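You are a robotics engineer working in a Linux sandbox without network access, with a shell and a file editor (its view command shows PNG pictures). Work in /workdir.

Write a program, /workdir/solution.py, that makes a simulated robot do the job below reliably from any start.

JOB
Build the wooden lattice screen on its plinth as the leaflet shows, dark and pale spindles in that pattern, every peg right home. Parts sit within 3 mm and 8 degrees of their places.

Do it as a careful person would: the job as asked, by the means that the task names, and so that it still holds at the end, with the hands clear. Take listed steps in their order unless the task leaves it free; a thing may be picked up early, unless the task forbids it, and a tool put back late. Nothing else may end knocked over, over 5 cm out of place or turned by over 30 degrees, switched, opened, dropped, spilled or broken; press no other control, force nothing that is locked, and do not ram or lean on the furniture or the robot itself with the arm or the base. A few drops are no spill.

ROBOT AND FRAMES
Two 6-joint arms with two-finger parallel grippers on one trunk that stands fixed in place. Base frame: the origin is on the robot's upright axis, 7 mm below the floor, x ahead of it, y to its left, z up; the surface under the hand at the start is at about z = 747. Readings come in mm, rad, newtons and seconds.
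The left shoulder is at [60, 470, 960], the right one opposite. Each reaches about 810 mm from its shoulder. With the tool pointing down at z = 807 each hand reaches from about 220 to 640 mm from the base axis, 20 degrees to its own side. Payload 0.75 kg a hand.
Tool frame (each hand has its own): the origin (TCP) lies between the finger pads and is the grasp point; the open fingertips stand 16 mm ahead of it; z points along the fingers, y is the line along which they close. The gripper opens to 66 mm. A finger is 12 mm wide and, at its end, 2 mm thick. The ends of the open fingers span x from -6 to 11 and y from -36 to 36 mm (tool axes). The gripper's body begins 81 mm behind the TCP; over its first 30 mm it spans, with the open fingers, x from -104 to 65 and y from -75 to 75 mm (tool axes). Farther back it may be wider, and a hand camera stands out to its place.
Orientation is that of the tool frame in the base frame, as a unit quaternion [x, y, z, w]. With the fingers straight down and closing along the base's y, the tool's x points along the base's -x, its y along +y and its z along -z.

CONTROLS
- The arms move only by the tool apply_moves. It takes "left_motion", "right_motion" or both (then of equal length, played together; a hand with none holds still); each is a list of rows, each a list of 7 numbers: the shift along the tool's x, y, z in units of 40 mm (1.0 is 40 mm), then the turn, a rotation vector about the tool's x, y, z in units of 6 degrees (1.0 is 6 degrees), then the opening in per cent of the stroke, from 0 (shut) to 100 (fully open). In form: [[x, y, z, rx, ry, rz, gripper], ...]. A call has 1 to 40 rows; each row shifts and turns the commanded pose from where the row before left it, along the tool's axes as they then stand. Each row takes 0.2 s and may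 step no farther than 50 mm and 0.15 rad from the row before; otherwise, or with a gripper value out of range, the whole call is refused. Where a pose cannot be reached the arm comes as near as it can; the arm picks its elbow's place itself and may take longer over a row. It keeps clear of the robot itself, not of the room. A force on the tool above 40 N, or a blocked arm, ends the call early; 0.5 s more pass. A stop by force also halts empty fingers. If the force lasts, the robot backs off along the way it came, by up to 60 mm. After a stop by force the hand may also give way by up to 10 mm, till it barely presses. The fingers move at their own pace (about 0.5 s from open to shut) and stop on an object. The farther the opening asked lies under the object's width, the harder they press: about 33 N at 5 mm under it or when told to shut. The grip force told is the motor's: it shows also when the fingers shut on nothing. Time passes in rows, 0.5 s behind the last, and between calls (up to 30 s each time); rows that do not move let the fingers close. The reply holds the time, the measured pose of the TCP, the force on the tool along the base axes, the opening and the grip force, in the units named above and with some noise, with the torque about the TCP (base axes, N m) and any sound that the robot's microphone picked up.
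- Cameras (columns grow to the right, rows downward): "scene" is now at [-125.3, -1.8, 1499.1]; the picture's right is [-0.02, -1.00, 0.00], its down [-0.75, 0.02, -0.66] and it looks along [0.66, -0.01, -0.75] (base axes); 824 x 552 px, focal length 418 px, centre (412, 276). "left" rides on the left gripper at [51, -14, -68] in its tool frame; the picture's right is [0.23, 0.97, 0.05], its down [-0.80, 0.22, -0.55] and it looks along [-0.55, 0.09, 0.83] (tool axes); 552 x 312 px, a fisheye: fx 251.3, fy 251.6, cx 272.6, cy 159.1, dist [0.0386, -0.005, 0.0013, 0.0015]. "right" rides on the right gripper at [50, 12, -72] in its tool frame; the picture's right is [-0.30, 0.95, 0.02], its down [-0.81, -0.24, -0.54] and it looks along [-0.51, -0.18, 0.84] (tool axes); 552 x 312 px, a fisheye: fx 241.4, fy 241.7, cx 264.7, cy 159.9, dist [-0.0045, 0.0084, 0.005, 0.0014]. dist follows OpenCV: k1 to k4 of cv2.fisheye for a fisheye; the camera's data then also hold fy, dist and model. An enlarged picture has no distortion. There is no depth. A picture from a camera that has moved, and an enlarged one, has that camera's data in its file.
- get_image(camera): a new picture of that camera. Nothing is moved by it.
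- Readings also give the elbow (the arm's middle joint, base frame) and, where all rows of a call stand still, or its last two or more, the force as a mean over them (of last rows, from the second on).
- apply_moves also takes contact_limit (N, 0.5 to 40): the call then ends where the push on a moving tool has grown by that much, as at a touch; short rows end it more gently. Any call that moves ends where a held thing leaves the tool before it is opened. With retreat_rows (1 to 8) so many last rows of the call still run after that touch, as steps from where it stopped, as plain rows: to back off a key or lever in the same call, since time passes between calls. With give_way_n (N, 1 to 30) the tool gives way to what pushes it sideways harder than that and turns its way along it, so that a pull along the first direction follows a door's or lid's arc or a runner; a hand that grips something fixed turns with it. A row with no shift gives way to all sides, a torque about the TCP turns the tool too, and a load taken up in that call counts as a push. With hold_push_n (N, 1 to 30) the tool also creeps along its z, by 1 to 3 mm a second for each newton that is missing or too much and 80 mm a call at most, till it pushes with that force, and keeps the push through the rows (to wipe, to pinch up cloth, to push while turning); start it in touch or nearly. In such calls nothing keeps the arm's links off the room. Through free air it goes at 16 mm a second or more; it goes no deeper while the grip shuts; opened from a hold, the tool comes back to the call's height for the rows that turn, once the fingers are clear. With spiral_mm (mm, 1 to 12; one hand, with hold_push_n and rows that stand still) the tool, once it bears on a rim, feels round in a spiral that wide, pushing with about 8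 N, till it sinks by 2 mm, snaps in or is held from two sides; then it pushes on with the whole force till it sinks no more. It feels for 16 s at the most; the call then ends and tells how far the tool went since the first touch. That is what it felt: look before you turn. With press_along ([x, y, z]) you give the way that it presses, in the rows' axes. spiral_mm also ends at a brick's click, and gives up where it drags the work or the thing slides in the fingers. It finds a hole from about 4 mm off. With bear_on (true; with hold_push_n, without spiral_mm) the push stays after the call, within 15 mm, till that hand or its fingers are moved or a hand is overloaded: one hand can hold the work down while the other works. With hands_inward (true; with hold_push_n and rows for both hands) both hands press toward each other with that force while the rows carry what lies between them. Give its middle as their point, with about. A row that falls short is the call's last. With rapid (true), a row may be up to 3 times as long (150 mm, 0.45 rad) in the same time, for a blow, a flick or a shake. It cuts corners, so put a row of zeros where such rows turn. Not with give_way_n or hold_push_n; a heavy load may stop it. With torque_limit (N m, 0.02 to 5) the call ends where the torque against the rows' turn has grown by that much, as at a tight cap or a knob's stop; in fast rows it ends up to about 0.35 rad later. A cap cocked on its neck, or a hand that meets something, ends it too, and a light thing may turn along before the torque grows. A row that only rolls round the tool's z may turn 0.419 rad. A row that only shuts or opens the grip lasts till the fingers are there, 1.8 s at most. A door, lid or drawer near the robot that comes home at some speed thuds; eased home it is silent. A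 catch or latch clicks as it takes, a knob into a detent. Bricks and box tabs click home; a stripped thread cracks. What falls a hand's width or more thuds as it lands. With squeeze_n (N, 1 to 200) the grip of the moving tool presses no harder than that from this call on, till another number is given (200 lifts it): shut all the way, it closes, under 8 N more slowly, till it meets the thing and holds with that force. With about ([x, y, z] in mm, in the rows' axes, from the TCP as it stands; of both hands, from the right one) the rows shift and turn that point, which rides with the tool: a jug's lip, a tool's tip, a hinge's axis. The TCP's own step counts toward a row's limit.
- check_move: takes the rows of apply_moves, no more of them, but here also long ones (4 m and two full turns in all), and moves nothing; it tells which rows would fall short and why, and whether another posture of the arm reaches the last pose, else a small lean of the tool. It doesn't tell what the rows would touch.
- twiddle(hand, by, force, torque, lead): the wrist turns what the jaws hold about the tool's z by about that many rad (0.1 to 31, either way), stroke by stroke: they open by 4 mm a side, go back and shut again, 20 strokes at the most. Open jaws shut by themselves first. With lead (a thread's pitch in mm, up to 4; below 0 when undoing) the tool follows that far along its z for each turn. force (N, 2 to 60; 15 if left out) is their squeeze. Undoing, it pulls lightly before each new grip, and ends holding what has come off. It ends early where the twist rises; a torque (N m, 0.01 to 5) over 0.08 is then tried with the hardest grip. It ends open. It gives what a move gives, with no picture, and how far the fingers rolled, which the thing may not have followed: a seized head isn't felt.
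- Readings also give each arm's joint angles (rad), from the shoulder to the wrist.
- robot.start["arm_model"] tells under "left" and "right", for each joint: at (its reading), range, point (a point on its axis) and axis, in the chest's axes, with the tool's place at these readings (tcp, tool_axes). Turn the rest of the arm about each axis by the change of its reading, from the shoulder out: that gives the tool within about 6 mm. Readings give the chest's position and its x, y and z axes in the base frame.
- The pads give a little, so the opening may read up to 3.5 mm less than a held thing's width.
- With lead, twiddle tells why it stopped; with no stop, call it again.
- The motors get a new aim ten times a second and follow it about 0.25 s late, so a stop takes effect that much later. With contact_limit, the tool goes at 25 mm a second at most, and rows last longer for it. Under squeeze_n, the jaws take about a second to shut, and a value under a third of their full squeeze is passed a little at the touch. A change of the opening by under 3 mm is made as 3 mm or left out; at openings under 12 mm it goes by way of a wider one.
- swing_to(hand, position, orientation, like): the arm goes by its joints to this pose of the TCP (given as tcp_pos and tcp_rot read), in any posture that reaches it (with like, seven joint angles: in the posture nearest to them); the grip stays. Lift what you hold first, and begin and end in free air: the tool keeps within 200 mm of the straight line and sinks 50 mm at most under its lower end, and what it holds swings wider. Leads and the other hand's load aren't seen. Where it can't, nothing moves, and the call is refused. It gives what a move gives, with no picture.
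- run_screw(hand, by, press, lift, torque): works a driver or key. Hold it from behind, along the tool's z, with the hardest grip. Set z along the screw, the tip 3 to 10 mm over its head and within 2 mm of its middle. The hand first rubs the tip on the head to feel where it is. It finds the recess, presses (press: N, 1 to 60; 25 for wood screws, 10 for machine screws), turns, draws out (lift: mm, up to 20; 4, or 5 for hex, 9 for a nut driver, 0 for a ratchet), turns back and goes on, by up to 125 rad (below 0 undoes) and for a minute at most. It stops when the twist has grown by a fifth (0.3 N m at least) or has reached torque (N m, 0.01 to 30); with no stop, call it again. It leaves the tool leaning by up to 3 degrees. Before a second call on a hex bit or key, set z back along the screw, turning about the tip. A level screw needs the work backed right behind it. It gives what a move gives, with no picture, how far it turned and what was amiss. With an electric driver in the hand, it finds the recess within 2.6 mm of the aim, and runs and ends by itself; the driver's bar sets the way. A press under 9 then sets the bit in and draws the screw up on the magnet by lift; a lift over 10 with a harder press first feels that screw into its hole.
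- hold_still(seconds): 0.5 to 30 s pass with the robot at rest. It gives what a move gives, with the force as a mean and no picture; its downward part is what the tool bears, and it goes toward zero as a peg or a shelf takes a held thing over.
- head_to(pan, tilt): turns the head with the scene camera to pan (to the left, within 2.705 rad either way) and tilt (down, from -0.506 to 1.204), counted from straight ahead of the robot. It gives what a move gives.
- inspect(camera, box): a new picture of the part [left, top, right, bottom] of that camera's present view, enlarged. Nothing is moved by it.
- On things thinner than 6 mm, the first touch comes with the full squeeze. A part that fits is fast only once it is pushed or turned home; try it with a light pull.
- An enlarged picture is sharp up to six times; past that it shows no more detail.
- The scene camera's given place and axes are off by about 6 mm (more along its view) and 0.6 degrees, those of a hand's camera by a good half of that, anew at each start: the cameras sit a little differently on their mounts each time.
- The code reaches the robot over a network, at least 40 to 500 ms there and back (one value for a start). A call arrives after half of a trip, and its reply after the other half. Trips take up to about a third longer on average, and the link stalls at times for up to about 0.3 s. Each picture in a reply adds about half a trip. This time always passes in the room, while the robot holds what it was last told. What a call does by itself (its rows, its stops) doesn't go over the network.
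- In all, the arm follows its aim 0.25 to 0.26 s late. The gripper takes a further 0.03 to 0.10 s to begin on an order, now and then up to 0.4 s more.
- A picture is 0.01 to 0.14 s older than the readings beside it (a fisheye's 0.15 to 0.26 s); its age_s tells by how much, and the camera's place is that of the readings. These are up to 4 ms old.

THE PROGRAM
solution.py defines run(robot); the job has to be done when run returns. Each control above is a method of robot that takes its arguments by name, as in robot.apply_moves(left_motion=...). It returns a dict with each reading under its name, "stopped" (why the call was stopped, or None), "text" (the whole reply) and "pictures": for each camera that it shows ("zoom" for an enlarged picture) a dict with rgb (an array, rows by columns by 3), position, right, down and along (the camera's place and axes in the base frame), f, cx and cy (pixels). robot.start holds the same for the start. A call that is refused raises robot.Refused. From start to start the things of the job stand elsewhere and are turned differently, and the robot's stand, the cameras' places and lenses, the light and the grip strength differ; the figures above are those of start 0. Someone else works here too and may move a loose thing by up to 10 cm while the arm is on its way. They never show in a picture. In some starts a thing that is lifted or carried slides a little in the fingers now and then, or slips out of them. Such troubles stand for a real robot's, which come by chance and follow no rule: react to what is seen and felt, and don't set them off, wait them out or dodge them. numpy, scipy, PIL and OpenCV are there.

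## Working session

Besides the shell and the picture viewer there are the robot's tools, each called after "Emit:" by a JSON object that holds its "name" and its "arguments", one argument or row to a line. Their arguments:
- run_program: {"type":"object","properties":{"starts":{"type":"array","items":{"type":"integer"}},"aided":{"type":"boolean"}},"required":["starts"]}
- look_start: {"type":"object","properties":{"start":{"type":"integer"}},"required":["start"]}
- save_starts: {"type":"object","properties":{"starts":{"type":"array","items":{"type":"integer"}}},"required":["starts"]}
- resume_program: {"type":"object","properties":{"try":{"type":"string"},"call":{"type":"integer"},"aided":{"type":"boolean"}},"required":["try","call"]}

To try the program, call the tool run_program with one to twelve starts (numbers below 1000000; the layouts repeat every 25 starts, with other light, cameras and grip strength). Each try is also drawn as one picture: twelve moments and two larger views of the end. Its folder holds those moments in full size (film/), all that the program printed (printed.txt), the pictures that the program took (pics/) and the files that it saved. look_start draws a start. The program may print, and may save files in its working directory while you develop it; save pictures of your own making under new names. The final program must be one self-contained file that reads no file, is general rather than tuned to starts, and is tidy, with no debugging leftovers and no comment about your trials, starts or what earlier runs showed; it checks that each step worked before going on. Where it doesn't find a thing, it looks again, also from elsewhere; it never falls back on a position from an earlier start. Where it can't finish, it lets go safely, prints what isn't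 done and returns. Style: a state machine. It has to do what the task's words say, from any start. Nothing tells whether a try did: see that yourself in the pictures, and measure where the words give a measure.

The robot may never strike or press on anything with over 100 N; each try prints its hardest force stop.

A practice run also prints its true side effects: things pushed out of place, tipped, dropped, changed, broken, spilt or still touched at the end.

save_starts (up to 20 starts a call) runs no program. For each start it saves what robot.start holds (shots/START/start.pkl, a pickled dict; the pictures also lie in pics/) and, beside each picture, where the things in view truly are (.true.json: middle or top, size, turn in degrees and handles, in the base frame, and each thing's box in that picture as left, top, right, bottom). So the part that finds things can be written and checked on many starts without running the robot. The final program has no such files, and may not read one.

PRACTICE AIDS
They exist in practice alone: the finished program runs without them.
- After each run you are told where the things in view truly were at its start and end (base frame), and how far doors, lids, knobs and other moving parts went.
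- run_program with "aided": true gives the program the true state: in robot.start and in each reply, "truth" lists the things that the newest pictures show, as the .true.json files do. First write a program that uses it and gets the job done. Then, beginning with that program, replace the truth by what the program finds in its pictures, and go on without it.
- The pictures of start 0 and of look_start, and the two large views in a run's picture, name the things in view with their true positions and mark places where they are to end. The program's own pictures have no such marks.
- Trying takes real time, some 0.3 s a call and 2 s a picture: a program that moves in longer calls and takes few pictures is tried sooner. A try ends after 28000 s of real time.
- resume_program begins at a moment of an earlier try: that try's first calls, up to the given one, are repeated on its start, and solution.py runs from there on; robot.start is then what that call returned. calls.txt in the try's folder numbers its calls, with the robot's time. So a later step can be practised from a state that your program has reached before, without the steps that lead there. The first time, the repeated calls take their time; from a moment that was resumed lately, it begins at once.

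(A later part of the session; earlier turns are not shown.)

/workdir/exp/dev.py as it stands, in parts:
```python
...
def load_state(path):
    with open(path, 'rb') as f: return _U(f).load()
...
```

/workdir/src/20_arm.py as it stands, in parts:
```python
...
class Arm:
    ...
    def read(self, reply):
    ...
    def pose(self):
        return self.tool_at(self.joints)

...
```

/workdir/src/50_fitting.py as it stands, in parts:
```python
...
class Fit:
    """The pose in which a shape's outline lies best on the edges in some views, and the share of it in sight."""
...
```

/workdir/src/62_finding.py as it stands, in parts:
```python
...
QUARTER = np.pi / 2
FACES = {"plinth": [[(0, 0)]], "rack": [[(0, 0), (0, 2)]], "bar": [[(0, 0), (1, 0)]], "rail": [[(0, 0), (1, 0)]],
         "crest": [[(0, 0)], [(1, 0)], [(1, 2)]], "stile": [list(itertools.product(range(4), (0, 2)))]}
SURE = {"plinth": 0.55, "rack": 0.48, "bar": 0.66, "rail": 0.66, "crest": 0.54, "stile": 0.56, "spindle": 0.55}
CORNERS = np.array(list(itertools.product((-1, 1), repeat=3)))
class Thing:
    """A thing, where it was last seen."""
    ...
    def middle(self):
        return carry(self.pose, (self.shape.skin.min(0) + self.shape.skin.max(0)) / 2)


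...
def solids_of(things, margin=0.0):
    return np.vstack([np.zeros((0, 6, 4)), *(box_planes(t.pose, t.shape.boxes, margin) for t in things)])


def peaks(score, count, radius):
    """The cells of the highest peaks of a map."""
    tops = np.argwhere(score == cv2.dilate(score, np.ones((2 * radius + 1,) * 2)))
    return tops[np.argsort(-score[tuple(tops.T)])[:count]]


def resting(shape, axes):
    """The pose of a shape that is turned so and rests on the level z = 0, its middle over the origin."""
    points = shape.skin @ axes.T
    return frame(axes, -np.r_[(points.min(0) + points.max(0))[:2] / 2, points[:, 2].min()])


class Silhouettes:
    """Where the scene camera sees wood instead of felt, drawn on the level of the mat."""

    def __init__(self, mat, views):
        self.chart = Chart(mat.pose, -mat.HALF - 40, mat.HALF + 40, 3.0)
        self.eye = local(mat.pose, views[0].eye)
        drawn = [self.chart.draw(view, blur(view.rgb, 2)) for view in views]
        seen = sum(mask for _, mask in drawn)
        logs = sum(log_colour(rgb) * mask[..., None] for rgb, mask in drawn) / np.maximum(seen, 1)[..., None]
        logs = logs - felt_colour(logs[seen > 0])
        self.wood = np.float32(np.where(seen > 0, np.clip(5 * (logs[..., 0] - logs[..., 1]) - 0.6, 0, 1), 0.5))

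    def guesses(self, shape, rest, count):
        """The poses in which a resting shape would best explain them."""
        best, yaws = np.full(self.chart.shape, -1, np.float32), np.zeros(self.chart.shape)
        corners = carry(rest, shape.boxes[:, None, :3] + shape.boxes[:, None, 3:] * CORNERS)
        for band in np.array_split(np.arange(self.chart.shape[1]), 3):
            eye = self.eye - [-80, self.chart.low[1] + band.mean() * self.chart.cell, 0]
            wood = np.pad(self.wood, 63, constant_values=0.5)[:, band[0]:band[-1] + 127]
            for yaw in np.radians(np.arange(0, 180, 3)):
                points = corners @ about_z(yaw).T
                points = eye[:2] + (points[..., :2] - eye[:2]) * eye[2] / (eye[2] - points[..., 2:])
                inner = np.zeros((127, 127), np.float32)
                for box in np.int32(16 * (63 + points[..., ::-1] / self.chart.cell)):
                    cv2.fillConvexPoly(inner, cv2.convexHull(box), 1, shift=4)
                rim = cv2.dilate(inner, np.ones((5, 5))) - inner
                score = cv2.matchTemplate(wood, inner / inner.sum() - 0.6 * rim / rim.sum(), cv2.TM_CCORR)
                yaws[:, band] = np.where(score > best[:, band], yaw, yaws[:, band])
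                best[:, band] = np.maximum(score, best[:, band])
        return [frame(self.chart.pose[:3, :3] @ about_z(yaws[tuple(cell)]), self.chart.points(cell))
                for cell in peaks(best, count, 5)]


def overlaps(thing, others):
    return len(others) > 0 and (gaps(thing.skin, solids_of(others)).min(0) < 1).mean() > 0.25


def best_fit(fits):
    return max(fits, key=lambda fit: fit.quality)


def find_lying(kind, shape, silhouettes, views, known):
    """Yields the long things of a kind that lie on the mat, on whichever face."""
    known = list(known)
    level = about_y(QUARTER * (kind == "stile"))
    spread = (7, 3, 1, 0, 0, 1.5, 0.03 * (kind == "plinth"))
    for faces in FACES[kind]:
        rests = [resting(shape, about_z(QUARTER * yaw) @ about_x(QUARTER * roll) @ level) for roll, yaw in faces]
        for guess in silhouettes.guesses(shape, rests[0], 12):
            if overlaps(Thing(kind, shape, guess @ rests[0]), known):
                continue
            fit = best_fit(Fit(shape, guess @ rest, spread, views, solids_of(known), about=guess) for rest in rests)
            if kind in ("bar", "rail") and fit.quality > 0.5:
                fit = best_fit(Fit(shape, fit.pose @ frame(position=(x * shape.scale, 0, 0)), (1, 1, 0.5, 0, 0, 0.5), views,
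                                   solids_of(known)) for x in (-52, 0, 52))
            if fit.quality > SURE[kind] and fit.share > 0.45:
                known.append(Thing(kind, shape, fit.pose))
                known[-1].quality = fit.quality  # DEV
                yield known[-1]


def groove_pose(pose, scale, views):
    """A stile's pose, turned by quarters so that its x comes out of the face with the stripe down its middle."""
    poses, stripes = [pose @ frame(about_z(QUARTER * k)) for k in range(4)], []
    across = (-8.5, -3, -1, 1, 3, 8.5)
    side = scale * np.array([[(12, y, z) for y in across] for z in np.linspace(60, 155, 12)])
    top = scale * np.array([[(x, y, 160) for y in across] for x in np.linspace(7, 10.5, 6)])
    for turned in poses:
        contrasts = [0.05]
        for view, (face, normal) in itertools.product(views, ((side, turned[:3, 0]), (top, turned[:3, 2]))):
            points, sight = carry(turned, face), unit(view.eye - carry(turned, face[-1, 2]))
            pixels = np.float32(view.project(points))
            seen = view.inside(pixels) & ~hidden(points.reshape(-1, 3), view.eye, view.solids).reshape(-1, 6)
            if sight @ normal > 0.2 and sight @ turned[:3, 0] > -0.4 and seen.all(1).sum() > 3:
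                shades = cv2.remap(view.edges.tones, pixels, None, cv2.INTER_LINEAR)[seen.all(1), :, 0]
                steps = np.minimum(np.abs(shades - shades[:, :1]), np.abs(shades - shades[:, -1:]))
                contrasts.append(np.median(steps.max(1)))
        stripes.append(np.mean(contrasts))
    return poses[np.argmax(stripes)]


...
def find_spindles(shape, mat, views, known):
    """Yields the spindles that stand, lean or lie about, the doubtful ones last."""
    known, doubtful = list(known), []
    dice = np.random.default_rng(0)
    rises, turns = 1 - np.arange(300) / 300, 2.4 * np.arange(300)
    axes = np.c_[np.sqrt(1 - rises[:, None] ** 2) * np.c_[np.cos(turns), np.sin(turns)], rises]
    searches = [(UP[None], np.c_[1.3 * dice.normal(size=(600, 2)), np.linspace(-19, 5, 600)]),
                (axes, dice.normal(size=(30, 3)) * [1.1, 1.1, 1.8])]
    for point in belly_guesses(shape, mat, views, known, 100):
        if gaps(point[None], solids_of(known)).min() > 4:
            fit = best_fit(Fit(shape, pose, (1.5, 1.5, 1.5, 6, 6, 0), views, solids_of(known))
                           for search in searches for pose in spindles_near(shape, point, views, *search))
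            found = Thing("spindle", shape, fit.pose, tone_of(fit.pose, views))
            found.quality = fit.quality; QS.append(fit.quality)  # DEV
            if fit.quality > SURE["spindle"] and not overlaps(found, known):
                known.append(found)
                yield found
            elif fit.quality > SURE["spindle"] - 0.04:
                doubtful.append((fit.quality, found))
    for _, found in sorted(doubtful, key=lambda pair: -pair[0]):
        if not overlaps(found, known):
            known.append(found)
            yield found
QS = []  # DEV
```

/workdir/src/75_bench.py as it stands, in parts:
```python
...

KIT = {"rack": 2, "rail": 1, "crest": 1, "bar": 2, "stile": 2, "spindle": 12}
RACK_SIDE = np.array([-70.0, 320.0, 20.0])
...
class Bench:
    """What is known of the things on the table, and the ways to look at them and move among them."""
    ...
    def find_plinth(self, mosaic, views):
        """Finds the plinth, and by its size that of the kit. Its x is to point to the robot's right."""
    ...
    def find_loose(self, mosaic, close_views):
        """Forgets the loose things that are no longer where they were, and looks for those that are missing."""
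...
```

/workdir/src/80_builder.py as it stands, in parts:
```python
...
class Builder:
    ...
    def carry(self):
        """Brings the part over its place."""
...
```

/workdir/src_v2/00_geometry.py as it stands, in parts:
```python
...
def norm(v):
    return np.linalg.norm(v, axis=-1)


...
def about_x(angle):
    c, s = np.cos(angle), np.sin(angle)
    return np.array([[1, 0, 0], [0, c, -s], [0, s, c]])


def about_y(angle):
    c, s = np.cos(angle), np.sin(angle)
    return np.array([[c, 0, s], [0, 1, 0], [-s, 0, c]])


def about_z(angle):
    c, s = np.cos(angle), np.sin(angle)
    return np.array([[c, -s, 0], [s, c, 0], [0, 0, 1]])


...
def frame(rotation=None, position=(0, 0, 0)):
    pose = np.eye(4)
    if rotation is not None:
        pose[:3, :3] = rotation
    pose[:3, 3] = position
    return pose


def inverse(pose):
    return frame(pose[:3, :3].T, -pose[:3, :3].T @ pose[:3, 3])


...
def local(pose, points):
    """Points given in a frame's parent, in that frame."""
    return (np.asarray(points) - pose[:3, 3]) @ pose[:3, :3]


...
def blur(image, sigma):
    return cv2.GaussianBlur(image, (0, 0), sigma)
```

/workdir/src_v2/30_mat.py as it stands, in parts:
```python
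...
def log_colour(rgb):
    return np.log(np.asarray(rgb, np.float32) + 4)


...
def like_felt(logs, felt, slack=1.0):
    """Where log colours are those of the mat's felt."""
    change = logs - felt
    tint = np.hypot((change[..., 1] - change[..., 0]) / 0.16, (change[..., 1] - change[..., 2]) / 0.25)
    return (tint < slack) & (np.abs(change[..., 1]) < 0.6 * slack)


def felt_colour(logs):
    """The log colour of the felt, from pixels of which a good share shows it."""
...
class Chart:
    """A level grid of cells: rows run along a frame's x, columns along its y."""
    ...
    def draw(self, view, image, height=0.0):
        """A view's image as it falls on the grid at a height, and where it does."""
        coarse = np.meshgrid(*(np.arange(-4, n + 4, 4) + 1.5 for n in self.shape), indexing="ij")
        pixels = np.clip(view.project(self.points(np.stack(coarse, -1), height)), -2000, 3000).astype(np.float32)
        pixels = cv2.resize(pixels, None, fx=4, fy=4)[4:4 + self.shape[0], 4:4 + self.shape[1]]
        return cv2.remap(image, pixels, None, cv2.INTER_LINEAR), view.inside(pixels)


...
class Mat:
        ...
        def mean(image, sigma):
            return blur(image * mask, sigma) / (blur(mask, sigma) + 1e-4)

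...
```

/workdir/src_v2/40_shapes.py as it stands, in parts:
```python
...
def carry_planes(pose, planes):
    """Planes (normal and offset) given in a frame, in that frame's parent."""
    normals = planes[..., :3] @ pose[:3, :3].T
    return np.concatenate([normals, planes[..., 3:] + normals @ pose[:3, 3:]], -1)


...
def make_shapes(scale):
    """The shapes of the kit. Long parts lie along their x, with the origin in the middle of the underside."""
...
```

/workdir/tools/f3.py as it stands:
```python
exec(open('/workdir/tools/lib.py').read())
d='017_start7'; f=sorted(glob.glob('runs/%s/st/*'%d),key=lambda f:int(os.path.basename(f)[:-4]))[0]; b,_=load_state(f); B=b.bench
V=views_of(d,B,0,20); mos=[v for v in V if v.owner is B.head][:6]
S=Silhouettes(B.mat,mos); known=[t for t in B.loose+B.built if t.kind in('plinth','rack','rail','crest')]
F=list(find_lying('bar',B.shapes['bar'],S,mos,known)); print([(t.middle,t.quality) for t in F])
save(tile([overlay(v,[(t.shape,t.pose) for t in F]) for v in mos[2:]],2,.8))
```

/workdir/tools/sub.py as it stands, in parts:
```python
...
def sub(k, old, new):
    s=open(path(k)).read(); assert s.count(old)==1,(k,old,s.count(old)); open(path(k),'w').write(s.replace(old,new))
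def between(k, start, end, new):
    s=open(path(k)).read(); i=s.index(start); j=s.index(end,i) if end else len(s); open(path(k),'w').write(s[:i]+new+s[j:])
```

```bash
cd /workdir && cat src/40_shapes* src/30_mat* exp/dev.py tools/lib.py
```

```text
# ---------------------------------------------------------------- the shapes of the parts

COLUMNS = np.array([-78.0, -26.0, 26.0, 78.0])
POSTS = np.array([-130.0, 130.0])
SPINDLE_PROFILE = [(4.4, 10.4), (7.05, 9.05), (9.5, 5.4), (10.9, 6.8), (12, 4.6), (13.9, 4.6), (15.4, 7.4),
                   (17.7, 8.35), (20, 7.8), (20.01, 3.9), (27.75, 3.9), (29, 2.65), (29.01, 0)]
ARCHES = [(0, 31, 40), (56, 24, 28), (-56, 24, 28), (98, 16, 17), (-98, 16, 17)]
CHAMFER = 1.05
STILE_HOLE = np.array([100.0, 27.0, 17.0])


def carry_planes(pose, planes):
    """Planes (normal and offset) given in a frame, in that frame's parent."""
    normals = planes[..., :3] @ pose[:3, :3].T
    return np.concatenate([normals, planes[..., 3:] + normals @ pose[:3, 3:]], -1)


def box_planes(pose, boxes, margin=0.0):
    """Boxes (middle and half size, in a frame) as the six planes of each: normal and offset, in the parent."""
    normals = np.vstack([pose[:3, :3].T, -pose[:3, :3].T])
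    offsets = carry(pose, boxes[:, :3]) @ normals.T + np.tile(boxes[:, 3:], 2) + margin
    return np.concatenate([np.broadcast_to(normals, (len(boxes), 6, 3)), offsets[..., None]], -1)


def finger_planes(tool, opening, margin):
    """The two wedge-shaped fingers and their roots, each as six planes."""
    wedges = []
    for side in (-1, 1):
        normals = unit([(0, -side, -0.1), (0, side, 0.41), (1, 0, 0.2), (-1, 0, 0.42), (0, 0, 1), (0, 0, -1)])
        y = side * opening / 2
        points = np.array([(0, y, 17), (0, y + 1.5 * side, 17), (8, 0, 17), (-0.5, 0, 17), (0, 0, 17), (0, 0, -45)])
        normals = normals @ tool[:3, :3].T
        wedges.append(np.c_[normals, (normals * carry(tool, points)).sum(1) + margin])
    roots = np.array([(0, side * (opening / 2 + 16), -52, 29, 10, 11) for side in (-1, 1)])
    return np.vstack([wedges, box_planes(tool, roots, margin)])


def heights_over(points, solids):
    """How far each point lies outside each of the six planes of each solid."""
    planes = np.float32(solids).reshape(-1, 4)
    return (planes[:, :3] @ np.float32(points).T - planes[:, 3:]).reshape(len(solids), 6, len(points))


def hidden(points, eye, solids):
    """Which points the eye cannot see for the solids."""
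    heights = heights_over(points, solids)
    rate = heights_over(eye[None], solids) - heights + 1e-9
    crossing = -heights / rate
    return (np.where(rate < 0, crossing, 0).max(1) < np.where(rate > 0, crossing, 1).min(1)).any(0)


def gaps(points, solids):
    """About how far each point lies outside each solid."""
    return heights_over(points, solids).max(1)


def box_points(boxes, spacing):
    """Points spread over the faces of boxes."""
    points = []
    for box in boxes:
        steps = (np.linspace(-1, 1, int(2 * half / spacing) + 2) for half in box[3:])
        grid = np.array(list(itertools.product(*steps)))
        points.append(box[:3] + box[3:] * grid[np.abs(grid).max(1) == 1])
    return np.vstack(points)


def strokes(corners, spacing):
    """Points and tangents along a chain of straight lines."""
    rows = []
    for start, end in zip(np.array(corners, float), np.array(corners[1:], float)):
        count = int(np.clip(np.sqrt(norm(end - start) * 20) / spacing, 1, 40))
        rows += [np.r_[start + (end - start) * (k + 0.5) / count, unit(end - start)] for k in range(count)]
    return np.array(rows)


class Turned:
    """A body turned about z, given by pairs of height and radius from the bottom up."""

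    def __init__(self, profile):
        self.profile = profile
        self.flanks = strokes(profile, 2.6)
        slopes, rings = unit(np.diff(profile, axis=0)), []
        for corner, before, after in zip(profile[1:], slopes, slopes[1:]):
            bend = before[1] * after[0] - before[0] * after[1]
            if bend > 0:
                angles = np.linspace(0, 2 * np.pi, int(8 + 3 * corner[1]), endpoint=False)
                rings += [(*corner, angle, bend, *before, *after) for angle in angles]
        self.rings = np.array(rings)

    def contour(self, eye):
        """Points and tangents of the outline and of the sharp rims."""
        far, bearing = norm(eye[:2]) + 1e-6, heading(eye)
        z, r, dz, dr = self.flanks.T
        cosine = (r + dr * (eye[2] - z) / np.maximum(dz, 1e-6)) / far
        rows = []
        for angle in bearing + np.arccos(np.clip(cosine, -1, 1)) * [[-1], [1]]:
            c, s = np.cos(angle), np.sin(angle)
            rows.append(np.array([r * c, r * s, z, dr * c, dr * s, dz]).T[np.abs(cosine) < 1])
        z, r, angle, bend = self.rings[:, :4].T
        before, after = (dz * (far * np.cos(angle) - r) > dr * (eye[2] - z)
                         for dz, dr in (self.rings[:, 4:6].T, self.rings[:, 6:].T))
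        c, s = np.cos(bearing + angle), np.sin(bearing + angle)
        rows.append(np.array([r * c, r * s, z, -s, c, 0 * c]).T[np.where(bend > 0.9, before | after, before ^ after)])
        return np.vstack(rows)

    def hides(self, points, eye):
        march = points[:, None] + unit(eye - points)[:, None] * 0.7 * 1.21 ** np.arange(22)[:, None]
        radii = np.interp(march[..., 2], *self.profile.T, left=0, right=0)
        return (np.hypot(march[..., 0], march[..., 1]) < radii - 0.15).any(1)


class Shape:
    """A part's form at a scale: boxes that hold it, sharp edges, holes from above and turned sections."""

    def __init__(self, scale):
        self.scale = scale
        self.blocks = np.zeros((0, 6))
        self.boxes = np.zeros((0, 6))
        self.edges = np.zeros((0, 6))
        self.holes = np.zeros((0, 4))
        self.turned = []

    def add_box(self, middle, half):
        self.boxes = np.vstack([self.boxes, self.scale * np.r_[middle, half]])

    def add_edges(self, corners):
        self.edges = np.vstack([self.edges, strokes(self.scale * np.array(corners), 4.0)])

    def add_block(self, middle, half):
        self.add_box(middle, half)
        self.blocks = np.vstack([self.blocks, self.boxes[-1]])
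        for axis, a, b in itertools.product(range(3), (-1, 1), (-1, 1)):
            self.add_edges([middle + np.roll([end, a, b], axis) * half for end in (-1, 1)])

    def add_holes(self, xs, y, z, radius):
        self.holes = np.vstack([self.holes, [self.scale * np.array([x, y, z, radius]) for x in xs]])

    def add_turned(self, profile):
        self.turned.append(Turned(self.scale * np.array(profile, float)))

    def skin(self):
        return box_points(self.boxes, 7)

    def aspects(self):
        """Short outlines as seen from afar, at every ten degrees from z toward x."""
        outlines = [np.hstack(self.outline(about_y(np.radians(angle))[:, 2] * 500)) for angle in range(0, 91, 10)]
        return np.array([rows[np.linspace(0, len(rows) - 1, 48).astype(int)] for rows in outlines])

    def rims(self, eye):
        """The outline of the dark of each hole."""
        angles = np.arange(16) * np.pi / 8
        out = np.c_[np.cos(angles), np.sin(angles), 0 * angles]
        rims = self.holes[:, None, :3] + self.holes[:, None, 3:] * out
        facing = ((eye - rims) * (UP - out)).sum(-1, keepdims=True) > 0
        rims = rims + CHAMFER * self.scale * np.where(facing, -UP, out)
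        rows = np.concatenate([rims, np.broadcast_to(np.cross(UP, out), rims.shape)], -1)
        return rows[unit(eye - self.holes[:, :3])[:, 2] > 0.3].reshape(-1, 6)

    def outline(self, eye):
        """Points and tangents of the edges that show from an eye, all in the part's frame."""
        rows = np.vstack([self.edges, *(body.contour(eye) for body in self.turned)])
        rows = np.vstack([rows[~hidden(rows[:, :3], eye, box_planes(frame(), self.blocks, -0.15))], self.rims(eye)])
        for body in self.turned:
            rows = rows[~body.hides(rows[:, :3], eye)]
        return rows[:, :3], rows[:, 3:]


def make_shapes(scale):
    """The shapes of the kit. Long parts lie along their x, with the origin in the middle of the underside."""
    shapes = {kind: Shape(scale) for kind in ("plinth", "spindle", "bar", "stile", "rail", "crest", "rack")}
    plinth, spindle, bar, stile, rail, crest, rack = shapes.values()

    plinth.add_block((0, 0, 6), (159.5, 49.5, 5.5))
    plinth.add_block((0, 0, 18), (150, 20, 6))
    plinth.add_holes(COLUMNS, 0, 24, 4.25)
    plinth.add_holes(POSTS, 0, 24, 5.15)

    spindle.add_turned([(-z, r) for z, r in SPINDLE_PROFILE[::-1]] + SPINDLE_PROFILE)
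    for half in ((10, 10, 8), (8, 8, 20), (3.9, 3.9, 29)):
        spindle.add_box((0, 0, 0), half)

    for x in COLUMNS:
        bar.add_block((x, 0, 10), (10, 10, 10))
    for x in (-120.25, 120.25):
        bar.add_block((x, 0, 10), (3.75, 3.75, 8))
    bar.add_holes(COLUMNS, 0, 20, 4.2)
    bar.add_box((0, 0, 10), (116, 8.5, 8.5))
    bar.blocks = np.vstack([bar.blocks, bar.boxes[-1]])

    stile.add_block((-3.5, 0, 80), (8.5, 12, 80))
    for y in (-8.4, 8.4):
        stile.add_block((8.5, y, 80), (3.5, 3.6, 80))
    joint = (np.abs(stile.edges[:, 0] - 5 * scale) < 0.01) & (np.abs(stile.edges[:, 1]) > 4 * scale)
    stile.edges = stile.edges[~joint]
    stile.add_turned([(160, 3.9), (186.75, 3.9), (188, 2.65), (188.01, 0)])
    stile.add_turned([(-12.01, 0), (-12, 3.6), (-10.75, 4.85), (0, 4.85)])
    stile.add_box((0, 0, 88), (4.5, 4.5, 100))

    rail.add_block((0, 0, 9), (146, 12, 9))
    rail.add_holes([*COLUMNS, *POSTS], 0, 18, 4.25)

    crest.add_block((0, 0, 5), (146, 12, 5))
    crest.add_holes(POSTS, 0, 10, 4.25)
    for x, half, height in ARCHES:
        crest.add_box((x, 0, 10 + height / 2), (half, 7, height / 2))
        crest.blocks = np.vstack([crest.blocks, scale * np.array([x, 0, 10, 0.8 * half, 7, 0.55 * height])])
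        arch = [(1, 0), (0.95, 0.3), (0.78, 0.58), (0.47, 0.82), (0, 1)]
        for y, side in itertools.product((-7, 7), (-1, 1)):
            crest.add_edges([(x + side * half * u, y, 10 + height * v) for u, v in arch])

    rack.add_block((0, 0, 2.25), (125, 52, 2.25))
    for y in (-27, 27):
        rack.add_block((0, y, 10.5), (120, 15, 6))
        rack.add_holes((-100, -40, 20), y, 16.5, 4.25)
    return shapes
# ---------------------------------------------------------------- the mat, and calibration on it

def log_colour(rgb):
    return np.log(np.asarray(rgb, np.float32) + 4)


def greenness(logs):
    return 1.3 * logs[..., 1] - logs[..., 0] - 0.3 * logs[..., 2]


def like_felt(logs, felt, slack=1.0):
    """Where log colours are those of the mat's felt."""
    change = logs - felt
    tint = np.hypot((change[..., 1] - change[..., 0]) / 0.16, (change[..., 1] - change[..., 2]) / 0.25)
    return (tint < slack) & (np.abs(change[..., 1]) < 0.6 * slack)


def felt_colour(logs):
    """The log colour of the felt, from pixels of which a good share shows it."""
    logs = logs[(logs[:, 1] > np.log(40)) & (logs[:, 1] < np.log(235))]
    if len(logs) < 200:
        return None
    green = logs[:, 1] - logs[:, 0] + 0.3 * np.minimum(logs[:, 1] - logs[:, 2], 0.5)
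    return np.median(logs[green >= np.percentile(green, 75)], 0)


class Chart:
    """A level grid of cells: rows run along a frame's x, columns along its y."""

    def __init__(self, pose, low, high, cell):
        self.pose, self.low, self.cell = pose, np.array(low, float), cell
        self.shape = tuple(int(v) for v in (np.array(high) - low) / cell)

    def points(self, cells, height=0.0):
        flat = self.low + np.asarray(cells) * self.cell
        return carry(self.pose, np.concatenate([flat, np.full_like(flat[..., :1], height)], -1))

    def cells(self, points):
        return (local(self.pose, points)[..., :2] - self.low) / self.cell

    def draw(self, view, image, height=0.0):
        """A view's image as it falls on the grid at a height, and where it does."""
        coarse = np.meshgrid(*(np.arange(-4, n + 4, 4) + 1.5 for n in self.shape), indexing="ij")
        pixels = np.clip(view.project(self.points(np.stack(coarse, -1), height)), -2000, 3000).astype(np.float32)
        pixels = cv2.resize(pixels, None, fx=4, fy=4)[4:4 + self.shape[0], 4:4 + self.shape[1]]
        return cv2.remap(image, pixels, None, cv2.INTER_LINEAR), view.inside(pixels)


def find_mat(view, z):
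    """The pose of the green mat: x away from the robot, y to the left."""
    chart = Chart(frame(position=(0, 0, z)), (100, -900), (1100, 900), 3.0)
    logs = blur(log_colour(chart.draw(view, view.rgb)[0]), 1)
    felt = felt_colour(logs[70:190, 210:390].reshape(-1, 3))
    if felt is None:
        return None
    mask = cv2.morphologyEx(like_felt(logs, felt).astype(np.uint8), cv2.MORPH_OPEN, np.ones((3, 3)))
    count, labels, stats, _ = cv2.connectedComponentsWithStats(cv2.dilate(mask, np.ones((13, 13))))
    if count < 2:
        return None
    cells = np.argwhere((labels == 1 + np.argmax(stats[1:, cv2.CC_STAT_AREA])) & (mask > 0))
    middle, size, angle = cv2.minAreaRect(cells.astype(np.float32))
    if not (650 < max(size) * chart.cell < 1000 and 380 < min(size) * chart.cell < 650):
        return None
    return frame(about_z(np.radians((angle + 45) % 90 - 45)), chart.points(middle))


class Mat:
    """A map of the speckle of the felt, against which any camera's pose can be measured."""

    HALF = np.array([270, 430])
    PATCH = 32

    def __init__(self, pose, views):
        self.pose = pose
        self.chart = Chart(pose, -self.HALF - 60, self.HALF + 60, 1.0)
        layers = [self.speckle(view, self.chart) for view in views]
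        seen = sum(mask for _, mask in layers)
        self.map = sum(speckle for speckle, _ in layers) / np.maximum(seen, 1)
        self.known = (seen > 0).astype(np.float32)

    @property
    def z(self):
        return self.pose[2, 3]

    @staticmethod
    def speckle(view, chart):
        rgb, seen = chart.draw(view, view.rgb)
        logs = log_colour(rgb)
        smooth = blur(logs, 1.5)
        felt = felt_colour(smooth[::3, ::3][seen[::3, ::3]])
        mask = seen & (like_felt(smooth, felt, 1.4) if felt is not None else False)
        mask = cv2.erode(mask.astype(np.uint8), np.ones((5, 5))).astype(np.float32)

        def mean(image, sigma):
            return blur(image * mask, sigma) / (blur(mask, sigma) + 1e-4)

        grey = logs.mean(2)
        band = (mean(grey, 0.7) - mean(grey, 2.5)) * mask
        return band / np.sqrt(mean(band * band, 4) + 2e-5), mask

    def match(self, view, search):
        """Pixels of a view, and the points of the map that they show."""
        corners = view.rays(np.array([[0, 0], [0, 1], [1, 0], [1, 1]]) * view.size)
        reach = np.minimum((view.eye[2] - self.z) / np.maximum(-corners[:, 2:], 1e-3), 480)
        cells = self.chart.cells(view.eye + corners * reach)
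        low = np.maximum(cells.min(0), 55).astype(int)
        high = np.minimum(cells.max(0), np.array(self.chart.shape) - 55).astype(int)
        size, pairs = self.PATCH, []
        if (high - low > size).all():
            speckle, mask = self.speckle(view, Chart(self.pose, self.chart.low + low, self.chart.low + high, 1.0))
            stride = int(np.clip(np.sqrt(mask.sum() / 70), 14, 32))
            for i, j in itertools.product(*(range(0, n - size, stride) for n in mask.shape)):
                felt = mask[i:i + size, j:j + size]
                if felt.mean() < 0.4:
                    continue
                a, b = low + (i, j) - search
                area = self.map[a:a + size + 2 * search, b:b + size + 2 * search]
                score = cv2.matchTemplate(area, speckle[i:i + size, j:j + size], cv2.TM_CCORR) / felt.sum()
                score *= np.sign(score.max() + score.min())  # seen from behind, the felt's relief shows reversed
                _, best, _, (v, u) = cv2.minMaxLoc(score)
                if best < 0.35 or min(u, v) == 0 or max(u, v) == 2 * search:
                    continue
                middle = np.argwhere(felt * self.known[a + u:a + u + size, b + v:b + v + size]).mean(0)
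                fine = [peak_offset(score[u - 1:u + 2, v]), peak_offset(score[u, v - 1:v + 2])]
                pairs.append([low + (i, j) + middle, middle + (a + u, b + v) + fine])
        points = self.chart.points(np.reshape(pairs, (-1, 2, 2)))
        return view.project(points[:, 0]), points[:, 1]

    def locate(self, view, searches, doubt):
        """Corrects a view's pose, which is in doubt by so many mm. Returns the matches that agree with it."""
        start, step = view.pose, np.zeros(6)
        spread = doubt * np.array([1, 1, 1, 0.003, 0.003, 0.003])
        for search in searches:
            pixels, points = self.match(view, search)
            if len(pixels) < 8:
                view.pose = start
                return None

            def misses(x):
                view.pose = nudged(start, x * spread)
                return (view.project(points) - pixels).ravel() * 250 / view.f

            for scale in np.geomspace(search, 0.4, 7):
                miss, slope = jacobian(misses, step)
                weight = np.repeat(1 / (scale ** 2 + norm(miss.reshape(-1, 2)) ** 2), 2)
                step = step - np.linalg.solve(slope.T * weight @ slope + np.eye(6), slope.T @ (weight * miss) + step)
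            good = norm(misses(step).reshape(-1, 2)) < 0.8
        if good.sum() < max(8, 0.6 * len(good)):
            view.pose = start
            return None
        return pixels[good], points[good]


def peak_offset(three):
    """Where the parabola through three samples peaks, from the middle one."""
    return 0.5 * (three[0] - three[2]) / np.minimum(three[0] - 2 * three[1] + three[2], -1e-9)


def calibrate(head, arms, mat, sightings):
    """Fits the errors of the head, the joints and the hand cameras to sightings of the mat. Returns its height."""
    arm_spread = [0.02, 0.012, 0.015, 0.06, 0.02, 0.06, 3.5, 3.5, 3.5, 0.005, 0.005, 0.002]
    spread = np.array([7, 7, 7, 0.012, 0.012, 0.012, 15] + 2 * arm_spread)
    eye = head.whole.read_pose[:3, 3]
    sightings = [(view, pixels, (points - eye - head.error[:3]) @ turn(head.error[3:]))
                 for view, pixels, points in sightings]

    def misses(x, view, pixels, rays, wobble=0.0):
        x = x * spread
        own = x[7 + 12 * arms.index(view.owner):][:12]
        rays = rays @ turn(x[3:6]).T
        points = eye + x[:3] + rays * (mat.z + x[6] - eye[2] - x[2]) / rays[:, 2:]
        view.pose = view.owner.tool_at(view.read_joints + own[:6] + wobble) @ nudged(view.owner.read_mount, own[6:])
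        return (view.project(points) - pixels).ravel() * 500 / view.f

    x = np.zeros(len(spread))
    for iteration in range(5):
        normal, pull = np.eye(len(x)), x.copy()
        for sighting in sightings:
            miss, slope = jacobian(lambda x: misses(x, *sighting), x)
            loose = jacobian(lambda w: misses(x, *sighting, 0.0007 * w), np.zeros(6))[1]
            both = np.c_[slope, miss]
            weighed = both - loose @ np.linalg.solve(loose.T @ loose + np.eye(6), loose.T @ both)
            trust = 1 / max(1.0, miss @ weighed[:, -1] / (30 + 0.5 * len(miss))) ** 2 if iteration > 1 else 1.0
            normal += trust * slope.T @ weighed[:, :-1]
            pull += trust * slope.T @ weighed[:, -1]
        x = x - np.linalg.solve(normal, pull)
    for sighting in sightings:
        misses(x, *sighting)
    x = x * spread
    head.error = x[:6]
    for arm, own in zip(arms, x[7:].reshape(2, 12)):
        arm.offsets, arm.mount_error = own[:6], own[6:]
    return mat.z + x[6]
# ---- dev only
import os, pickle, time, traceback, sys
np.set_printoptions(precision=2, suppress=True, linewidth=220)
class Recorder:
    def __init__(s, robot):
        s._r = robot; s.start = robot.start; s.Refused = robot.Refused; s.n = 0; s.clock = 0; s.truth = robot.start.get('truth')
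        s._f = open('rec.pkl', 'wb'); s._put('start', {}, robot.start)
    def _put(s, name, kw, r):
        if isinstance(r, dict):
            s.clock = r.get('clock', s.clock); s.truth = r.get('truth', s.truth)
            r = dict(r); r['pictures'] = {k: {a: b for a, b in v.items() if a != 'rgb'} for k, v in r.get('pictures', {}).items()}
        pickle.dump((s.n, name, kw, r), s._f); s._f.flush()
    def __getattr__(s, name):
        if name.startswith('_'): raise AttributeError(name)
        def call(**kw):
            s.n += 1
            try: r = getattr(s._r, name)(**kw)
            except s.Refused as e:
                s._put(name, kw, str(e)); s.n -= 1; log('REFUSED', name, str(e)[:200]); raise
            s._put(name, kw, r)
            if r.get('stopped'): log('STOPPED', r['stopped'])
            for l in r['text'].split('\n'):
                if name not in ('inspect', 'get_image') and not l.startswith(('left_', 'right_', 'clock', 'chest', 'head pan', 'left joints allow', 'right joints allow')): log('TEXT', l)
            return r
        return call
REC = None
LOG = None
def log(*a):
    global LOG
    if LOG is None: LOG = open('out.txt', 'w') if REC is not None and isinstance(REC, Recorder) else sys.stdout
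    print('[%d %.0fs]' % (REC.n, REC.clock) if REC else '', *a, file=LOG, flush=True)
def dev_wrap(fn):
    def run(robot):
        global REC
        REC = Recorder(robot); t0 = time.time()
        try: fn(REC)
        except SystemExit: pass
        except Exception: log(traceback.format_exc()); print('EXC', traceback.format_exc()[-300:])
        log('real %.0f s, cpu %.0f s' % (time.time() - t0, time.process_time()))
    return run
class _P(pickle.Pickler):
    def persistent_id(s, o):
        if isinstance(o, Recorder): return 'robot'
        if isinstance(o, type) and globals().get(o.__name__) is o and o.__module__ == __name__: return 'class:' + o.__name__
class _U(pickle.Unpickler):
    def persistent_load(s, k): return REC if k == 'robot' else globals()[k[6:]]
def save_state(obj, name=None):
    with open(name or 'state_%d.pkl' % REC.n, 'wb') as f: _P(f).dump(obj)
def load_state(path):
    with open(path, 'rb') as f: return _U(f).load()
def overlay(view, items, g=0.75):
    im=(255*(view.rgb/255.)**g).astype(np.uint8).copy()
    for it in items:
        if isinstance(it, (Fit,Sight)):
            for s in getattr(it,'sights',[it]):
                if s.view is view:
                    for p,k in zip(s.pixels+s.slope@(s.end-s.x),s.weights): cv2.circle(im,tuple((p*8).astype(int)),8,((0,255,0) if isinstance(s.shape,Group) else (0,255,255)) if k>.4 else (255,0,0),-1,cv2.LINE_AA,3)
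        else:
            shape,pose=it[:2]; P,_=shape.outline(local(pose,view.eye))
            for p in view.project(carry(pose,P)):
                if abs(p).max()<3000: cv2.circle(im,tuple((p*8).astype(int)),8,it[2] if len(it)>2 else (0,255,255),-1,cv2.LINE_AA,3)
    return im
def note_sights(sights):
    if not isinstance(REC,Recorder) or not sights: return
    views=list({id(s.view):s.view for s in sights}.values()); ims=[overlay(v,sights) for v in views]
    ims=[cv2.resize(i,(int(552*i.shape[1]/i.shape[0]),552),interpolation=cv2.INTER_AREA) for i in ims]
    os.makedirs('fits',exist_ok=True); cv2.imwrite('fits/%04d.jpg'%REC.n,np.hstack(ims)[...,::-1],[cv2.IMWRITE_JPEG_QUALITY,88])
STOP_AT=[None]
def checkpoint(b,state):
    n=state.__name__
    if n in('choose','recover','align','finish','search','carry'):
        os.makedirs('st',exist_ok=True); save_state((b,n),'st/%d.pkl'%REC.n)
    if STOP_AT[0] and STOP_AT[0](b,n): raise SystemExit
def resume(robot,path):
    b,n=load_state(path); REC.n=int(os.path.basename(path)[:-4]); b.calibrate=getattr(b,n); first=b.calibrate
    def once():
        del b.calibrate; return first()
    once.__name__='resumed'; b.calibrate=once; b.run()
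def deg6(d): return d*[1,1,1,57.3,57.3,57.3]
View.__getstate__=lambda s:{k:v for k,v in s.__dict__.items() if k!='edges'}
# exec this: gives all of src + dev in the caller's globals
import glob
for _f in sorted(glob.glob('/workdir/src/*.py'))+['/workdir/exp/dev.py']:
    exec(compile(open(_f).read(),_f,'exec'),globals())
def save(img,name='a'): cv2.imwrite('/workdir/tmp/%s.png'%name,np.ascontiguousarray(img[...,::-1]) if img.ndim==3 else img)
def tile(ims,cols,scale=1):
    h=max(i.shape[0] for i in ims); w=max(i.shape[1] for i in ims)
    ims=[np.dstack([i]*3) if i.ndim==2 else i for i in ims]
    ims=[np.pad(i,((0,h-i.shape[0]),(0,w-i.shape[1]),(0,0))) for i in ims]
    ims+= [ims[0]*0]*(-len(ims)%cols)
    g=np.vstack([np.hstack(ims[k:k+cols]) for k in range(0,len(ims),cols)])
    return g if scale==1 else cv2.resize(g,None,fx=scale,fy=scale,interpolation=cv2.INTER_AREA)
def gamma(im,g=0.6): return (255*(im/255.)**g).astype(np.uint8)
def rectify(v,origin,ex,ey,xr,yr,res,grid=10,g=0.7):
    xs=np.arange(xr[0],xr[1],res); ys=np.arange(yr[0],yr[1],res)
    P=origin+xs[None,:,None]*ex+ys[:,None,None]*ey
    im=gamma(cv2.remap(v.rgb,v.project(P).astype(np.float32),None,cv2.INTER_CUBIC),g).copy()
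    o=im.copy()
    for x in np.arange(np.ceil(xr[0]/grid)*grid,xr[1],grid):
        c=int(round((x-xr[0])/res)); cv2.line(o,(c,0),(c,len(ys)),(0,255,255) if x else (255,0,0),1)
    for y in np.arange(np.ceil(yr[0]/grid)*grid,yr[1],grid):
        c=int(round((y-yr[0])/res)); cv2.line(o,(0,c),(len(xs),c),(0,255,255) if y else (255,0,0),1)
    im=cv2.addWeighted(im,.7,o,.3,0)
    st=grid*(1 if grid/res>=28 else 2)
    for x in np.arange(np.ceil(xr[0]/st)*st,xr[1],st): cv2.putText(im,'%d'%x,(int((x-xr[0])/res)+1,10),0,.35,(255,255,0))
    for y in np.arange(np.ceil(yr[0]/st)*st,yr[1],st): cv2.putText(im,'%d'%y,(0,int((y-yr[0])/res)-1),0,.35,(255,255,0))
    return im
def records(d):
    out=[]
    with open('/workdir/runs/%s/rec.pkl'%d,'rb') as f:
        while True:
            try: out.append(pickle.load(f))
            except EOFError: return out
def tcp_of(r,side):
    x,y,z,w=unit(r[side+'_tcp_rot']); return frame(turn(unit([x,y,z])*2*np.arctan2(norm([x,y,z]),w)),r[side+'_tcp_pos'])
def truth_of(d,last=True):
    th={}
    for r in records(d):
        if isinstance(r[3],dict):
            for t in r[3].get('truth',[]) or []: th[(t['name'],tuple(t['centre']))]=t
    return list(th.values())
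def crop(v,p,r,size=200,im=None):
    c=v.project(p); k=size/(2*r*v.f/norm(p-v.eye)); M=np.array([[k,0,size/2-k*c[0]],[0,k,size/2-k*c[1]]])
    return cv2.warpAffine(v.rgb if im is None else im,M,(size,size),flags=cv2.INTER_CUBIC)
@functools.lru_cache(maxsize=None)
def _pics(d):
    fs=sorted(glob.glob('/workdir/runs/%s/pics/*_zoom.png'%d),key=lambda f:int(os.path.basename(f).split('_')[0]))
    ns=[r[0] for r in records(d) if r[1]=='inspect' and isinstance(r[3],dict)]
    return dict(zip(ns,fs[len(fs)-len(ns):]))
def pic(d,n): return np.ascontiguousarray(cv2.imread(_pics(d)[n])[...,::-1])
def views_of(d,B,lo,hi):
    out=[]
    for n,name,kw,r in records(d):
        if isinstance(r,dict) and 'left_tcp_pos' in r and n<=hi:
            for a in B.arms: a.read(r)
        if name=='inspect' and lo<=n<=hi:
            p=dict(r['pictures']['zoom']); p['rgb']=pic(d,n); o={'scene':B.head,'left':B.arms[0],'right':B.arms[1]}[kw['camera']]; v=View(p,o); v.n=n; out.append(v)
    return out
```

```bash
cd /workdir && cat tools/sub.py tools/c4.py tools/f4.py; ls runs | tail -30; ls runs/017_start7/st runs/017_start0/st | head -40; df -h . | tail -1
```

```text
import glob
def path(k): return glob.glob('/workdir/src/%s*'%k)[0]
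def sub(k, old, new):
    s=open(path(k)).read(); assert s.count(old)==1,(k,old,s.count(old)); open(path(k),'w').write(s.replace(old,new))
def between(k, start, end, new):
    s=open(path(k)).read(); i=s.index(start); j=s.index(end,i) if end else len(s); open(path(k),'w').write(s[:i]+new+s[j:])
exec(open('/workdir/tools/lib.py').read())
for st in sys.argv[1:]:
    d='016_start'+st
    head,arms,mat,mosaic,V,leaf=load_state('runs/%s/survey2.pkl'%d); T=truth_of(d); K=load_state('runs/%s/things.pkl'%d)
    views=mosaic+V[:4]+V[9:13]; sh=make_shapes(K[0].shape.scale)
    A=np.array([t.middle for t in K if t.kind in('plinth','stile')]); B=np.array([min((t['centre'] for t in T),key=lambda c:norm(a-c)) for a in A])
    M=cv2.estimateAffinePartial2D(np.float32(B[:,:2]),np.float32(A[:,:2]),method=cv2.LMEDS)[0]
    for t in T: t['p']=np.r_[M@np.r_[t['centre'][:2],1],t['centre'][2]+(A-B)[:,2].mean()]
    t0=time.time(); QS.clear(); F=list(itertools.islice(find_spindles(sh['spindle'],mat,views,K),12)); out=[]
    for t in T:
        if 'spindle' in t['name']:
            f=min(F,key=lambda f:norm(f.middle-t['p'])); e=norm(f.middle-t['p']); dt=np.degrees(np.arccos(abs(f.pose[2,2])))-min(t['tilt'],180-t['tilt'])
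            if e>3 or abs(dt)>3 or f.tone[0]!=t['name'][0]: out.append((t['name'],t['centre'],round(e),round(dt)))
    q=np.array(QS); print(st,len(F),len(q),'min true %.2f max false %.2f'%(min(f.quality for f in F),np.r_[q[q<=SURE['spindle']],0].max()),out,'%.0fs'%(time.time()-t0))
    save_state(K+F,'runs/%s/things2.pkl'%d)
exec(open('/workdir/tools/f3.py').read().split('F=list')[0])
shape=B.shapes['bar']; rests=[resting(shape, about_x(QUARTER*r)) for r in (0,1)]
for g in S.guesses(shape,rests[0],12):
    fs=[Fit(shape,g@r,(7,3,1,0,0,1.5),mos,solids_of(known),about=g) for r in rests]
    print(g[:3,3],round(np.degrees(heading(g[:3,0]))),overlaps(Thing('bar',shape,g@rests[0]),known),[(round(f.quality,2),round(f.share,2),f.pose[:2,3].round()) for f in fs])
print(B.mat.pose[:3,3],B.mat.HALF)
008_start0
008_start12
009_start0
010_start0
011_start0
012_start0
013_start0
014_start0
015_start0
016_start0
016_start1
016_start11
016_start12
016_start14
016_start17
016_start20
016_start3
016_start4
016_start5
016_start7
016_start9
017_start0
017_start5
017_start7
018_start5
019_start5
020_start5
021_start5
022_start5
023_start5
runs/017_start0/st:
112.pkl
123.pkl
124.pkl
139.pkl
162.pkl
173.pkl
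175.pkl
188.pkl
206.pkl
217.pkl
222.pkl
240.pkl
251.pkl
252.pkl
277.pkl
288.pkl
290.pkl
309.pkl
319.pkl
333.pkl
345.pkl
347.pkl
366.pkl
378.pkl
381.pkl
399.pkl
414.pkl
417.pkl
430.pkl
451.pkl
461.pkl
463.pkl
483.pkl
494.pkl
496.pkl
516.pkl
80.pkl
91.pkl
93.pkl
/dev/vda        252G  5.8G   76G   8% /
```

```bash
cd /workdir && cat tools/f3.py; cp -r src src_v3; cat > /tmp/e.py <<'EOF'
exec(open('/workdir/tools/sub.py').read())
between('62','class Silhouettes:','def overlaps','''class Silhouettes:
    """Where the scene camera sees wood instead of felt, drawn on the level of the mat."""

    UNSEEN = 0.35

    def __init__(self, mat, views):
        self.chart = Chart(mat.pose, -mat.HALF - 40, mat.HALF + 40, 3.0)
        self.eye = local(mat.pose, views[0].eye)
        drawn = [self.chart.draw(view, blur(view.rgb, 2)) for view in views]
        seen = sum(mask for _, mask in drawn)
        logs = sum(log_colour(rgb) * mask[..., None] for rgb, mask in drawn) / np.maximum(seen, 1)[..., None]
        felt = felt_colour(logs[seen > 0])
        cells = np.argwhere(cv2.erode(np.uint8(like_felt(logs, felt)), np.ones((3, 3))))
        on_mat = cv2.fillConvexPoly(np.zeros(self.chart.shape), cv2.convexHull(np.int32(cells[:, ::-1])), 1)
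        self.wood = np.float32(np.where(seen * on_mat > 0, np.clip((logs - felt) @ [5, -5, 0] - 0.6, 0, 1), self.UNSEEN))

    def paint(self, image, origin, eye, shape, pose, value):
        """Paints the silhouette of a shape into an image of the mat's level, which has its origin in a cell."""
        points = carry(pose, shape.boxes[:, None, :3] + shape.boxes[:, None, 3:] * CORNERS)
        points = eye[:2] + (points[..., :2] - eye[:2]) * eye[2] / (eye[2] - points[..., 2:])
        for box in np.int32(16 * (origin + points / self.chart.cell))[..., ::-1]:
            cv2.fillConvexPoly(image, cv2.convexHull(box), value, shift=4)
        return image

    def guesses(self, shape, rest, known, count):
        """The poses in which a resting shape would best explain what the known things do not."""
        best, yaws = np.full(self.chart.shape, -1, np.float32), np.zeros(self.chart.shape)
        unexplained = self.wood.copy()
        for thing in known:
            self.paint(unexplained, -self.chart.low / self.chart.cell, self.eye, thing.shape,
                       inverse(self.chart.pose) @ thing.pose, self.UNSEEN)
        for band in np.array_split(np.arange(self.chart.shape[1]), 3):
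            eye = self.eye - [-80, self.chart.low[1] + band.mean() * self.chart.cell, 0]
            wood = np.pad(unexplained, 63, constant_values=self.UNSEEN)[:, band[0]:band[-1] + 127]
            for yaw in np.radians(np.arange(0, 180, 3)):
                inner = self.paint(np.zeros((127, 127), np.float32), 63, eye, shape, frame(about_z(yaw)) @ rest, 1)
                rim = cv2.dilate(inner, np.ones((5, 5))) - inner
                score = cv2.matchTemplate(wood, inner / inner.sum() - 0.6 * rim / rim.sum(), cv2.TM_CCORR)
                yaws[:, band] = np.where(score > best[:, band], yaw, yaws[:, band])
                best[:, band] = np.maximum(score, best[:, band])
        return [frame(self.chart.pose[:3, :3] @ about_z(yaws[tuple(cell)]), self.chart.points(cell))
                for cell in peaks(best, count, 5)]


''')
between('62','def find_lying','def groove_pose','''def best_first(finds, known):
    """Yields things in the order of their quality, but for those that lie where another one does."""
    known = list(known)
    for quality, thing in sorted(finds, key=lambda find: -find[0]):
        thing.quality = quality  # DEV
        if not overlaps(thing, known):
            known.append(thing)
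            yield thing


def find_lying(kind, shape, silhouettes, views, known):
    """Yields the long things of a kind that lie on the mat, on whichever face."""
    level, solids, finds = about_y(QUARTER * (kind == "stile")), solids_of(known), []
    spread = (7, 3, 1, 0, 0, 1.5, 0.03 * (kind == "plinth"))
    for faces in FACES[kind]:
        rests = [resting(shape, about_z(QUARTER * yaw) @ about_x(QUARTER * roll) @ level) for roll, yaw in faces]
        for guess in silhouettes.guesses(shape, rests[0], known, 14):
            if overlaps(Thing(kind, shape, guess @ rests[0]), known):
                continue
            fit = best_fit(Fit(shape, guess @ rest, spread, views, solids, about=guess) for rest in rests)
            if kind in ("bar", "rail") and fit.quality > 0.5:
                starts = (fit.pose @ frame(position=(x * shape.scale, 0, 0)) for x in (-52, 0, 52))
                fit = best_fit(Fit(shape, start, (1, 1, 0.5, 0, 0, 0.5), views, solids) for start in starts)
            QS.append((kind, fit.quality, fit.share, fit.pose[:3, 3]))  # DEV
            if fit.quality > SURE[kind] and fit.share > 0.45:
                finds.append((fit.quality, Thing(kind, shape, fit.pose)))
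    yield from best_first(finds, known)


''')
sub('62','''    for _, found in sorted(doubtful, key=lambda pair: -pair[0]):
        if not overlaps(found, known):
            known.append(found)
            yield found
''','''    yield from best_first(doubtful, known)
''')
sub('62','found.quality = fit.quality; QS.append(fit.quality)  # DEV','found.quality = fit.quality; QS.append(("spindle", fit.quality, fit.share, fit.pose[:3, 3]))  # DEV')
sub('75','KIT = {"rack": 2, "rail": 1, "crest": 1, "bar": 2, "stile": 2, "spindle": 12}','KIT = {"rack": 2, "stile": 2, "rail": 1, "crest": 1, "bar": 2, "spindle": 12}')
EOF
python3 /tmp/e.py
cat > tools/g1.py <<'EOF'
# survey on the 016 dataset
exec(open('/workdir/tools/lib.py').read())
def log(*a): pass
for st in sys.argv[1:]:
    d='016_start'+st
    head,arms,mat,mosaic,V,leaf=load_state('runs/%s/survey2.pkl'%d); K=load_state('runs/%s/things2.pkl'%d)
    for v in mosaic+V:
        if 'blinds' not in v.__dict__: v.blinds=carry_planes(inverse(v.pose),v.__dict__.get('solids',np.zeros((0,6,4))))
    B=Bench.__new__(Bench); B.mat=mat; B.shapes=make_shapes(.96); B.fixtures=[];B.loose=[];B.built=[]; views=V[:4]+V[9:13]
    t0=time.time(); QS.clear(); B.find_plinth(mosaic,views); B.find_loose(mosaic,views)
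    F=B.built+B.loose
    bad=[(k.kind,k.middle.round()) for k in K if min((norm(f.middle-k.middle) for f in F if f.kind==k.kind),default=99)>4]
    false={kind:round(max([q for k,q,s,p in QS if k==kind and s>.45 and all(norm(p-f.pose[:3,3])>30 for f in F if f.kind==kind)],default=0),2) for kind in SURE}
    true={kind:round(min([getattr(f,'quality',1) for f in F if f.kind==kind],default=0),2) for kind in SURE}
    print(st,len(F),len(K),bad,' '.join('%s %.2f/%.2f'%(k,true[k],false[k]) for k in SURE),'%.0fs'%(time.time()-t0),flush=True)
EOF
(python3 tools/g1.py 0 1 3 4 5 7 > tmp/g1a.txt 2>&1 &) ; python3 tools/g1.py 9 11 12 14 17 20; sleep 20; cat tmp/g1a.txt
```

```text
exec(open('/workdir/tools/lib.py').read())
d='017_start7'; f=sorted(glob.glob('runs/%s/st/*'%d),key=lambda f:int(os.path.basename(f)[:-4]))[0]; b,_=load_state(f); B=b.bench
V=views_of(d,B,0,20); mos=[v for v in V if v.owner is B.head][:6]
S=Silhouettes(B.mat,mos); known=[t for t in B.loose+B.built if t.kind in('plinth','rack','rail','crest')]
F=list(find_lying('bar',B.shapes['bar'],S,mos,known)); print([(t.middle,t.quality) for t in F])
save(tile([overlay(v,[(t.shape,t.pose) for t in F]) for v in mos[2:]],2,.8))
9 21 20 [] plinth 1.00/0.59 rack 0.75/0.45 bar 0.80/0.45 rail 0.81/0.54 crest 0.66/0.38 stile 1.00/0.00 spindle 0.57/0.50 37s
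11 21 21 [] plinth 1.00/0.51 rack 0.76/0.48 bar 0.85/0.45 rail 0.95/0.53 crest 0.71/0.41 stile 1.00/0.00 spindle 0.55/0.47 73s
12 20 20 [] plinth 1.00/0.50 rack 0.70/0.40 bar 0.79/0.43 rail 0.81/0.51 crest 0.71/0.37 stile 1.00/0.00 spindle 0.56/0.44 43s
14 21 20 [] plinth 1.00/0.59 rack 0.66/0.47 bar 0.82/0.54 rail 0.85/0.61 crest 0.65/0.44 stile 1.00/0.00 spindle 0.56/0.44 32s
17 21 21 [] plinth 1.00/0.62 rack 0.73/0.44 bar 0.84/0.43 rail 0.88/0.52 crest 0.68/0.40 stile 1.00/0.00 spindle 0.62/0.45 33s
20 21 21 [] plinth 1.00/0.56 rack 0.70/0.37 bar 0.81/0.47 rail 0.80/0.58 crest 0.70/0.38 stile 1.00/0.00 spindle 0.57/0.00 31s
0 21 21 [] plinth 1.00/0.54 rack 0.71/0.33 bar 0.83/0.47 rail 0.88/0.60 crest 0.68/0.38 stile 1.00/0.00 spindle 0.53/0.44 66s
1 21 21 [] plinth 1.00/0.59 rack 0.79/0.49 bar 0.81/0.46 rail 0.88/0.68 crest 0.68/0.39 stile 1.00/0.00 spindle 0.56/0.00 33s
3 21 21 [] plinth 1.00/0.59 rack 0.77/0.46 bar 0.81/0.52 rail 0.83/0.53 crest 0.66/0.41 stile 1.00/0.00 spindle 0.60/0.48 40s
4 20 21 [('spindle', array([ 375., -257.,  766.]))] plinth 1.00/0.60 rack 0.79/0.44 bar 0.82/0.46 rail 0.84/0.48 crest 0.66/0.38 stile 1.00/0.00 spindle 0.53/0.49 105s
5 21 21 [] plinth 1.00/0.58 rack 0.72/0.38 bar 0.83/0.45 rail 0.87/0.57 crest 0.74/0.38 stile 1.00/0.00 spindle 0.62/0.44 20s
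```

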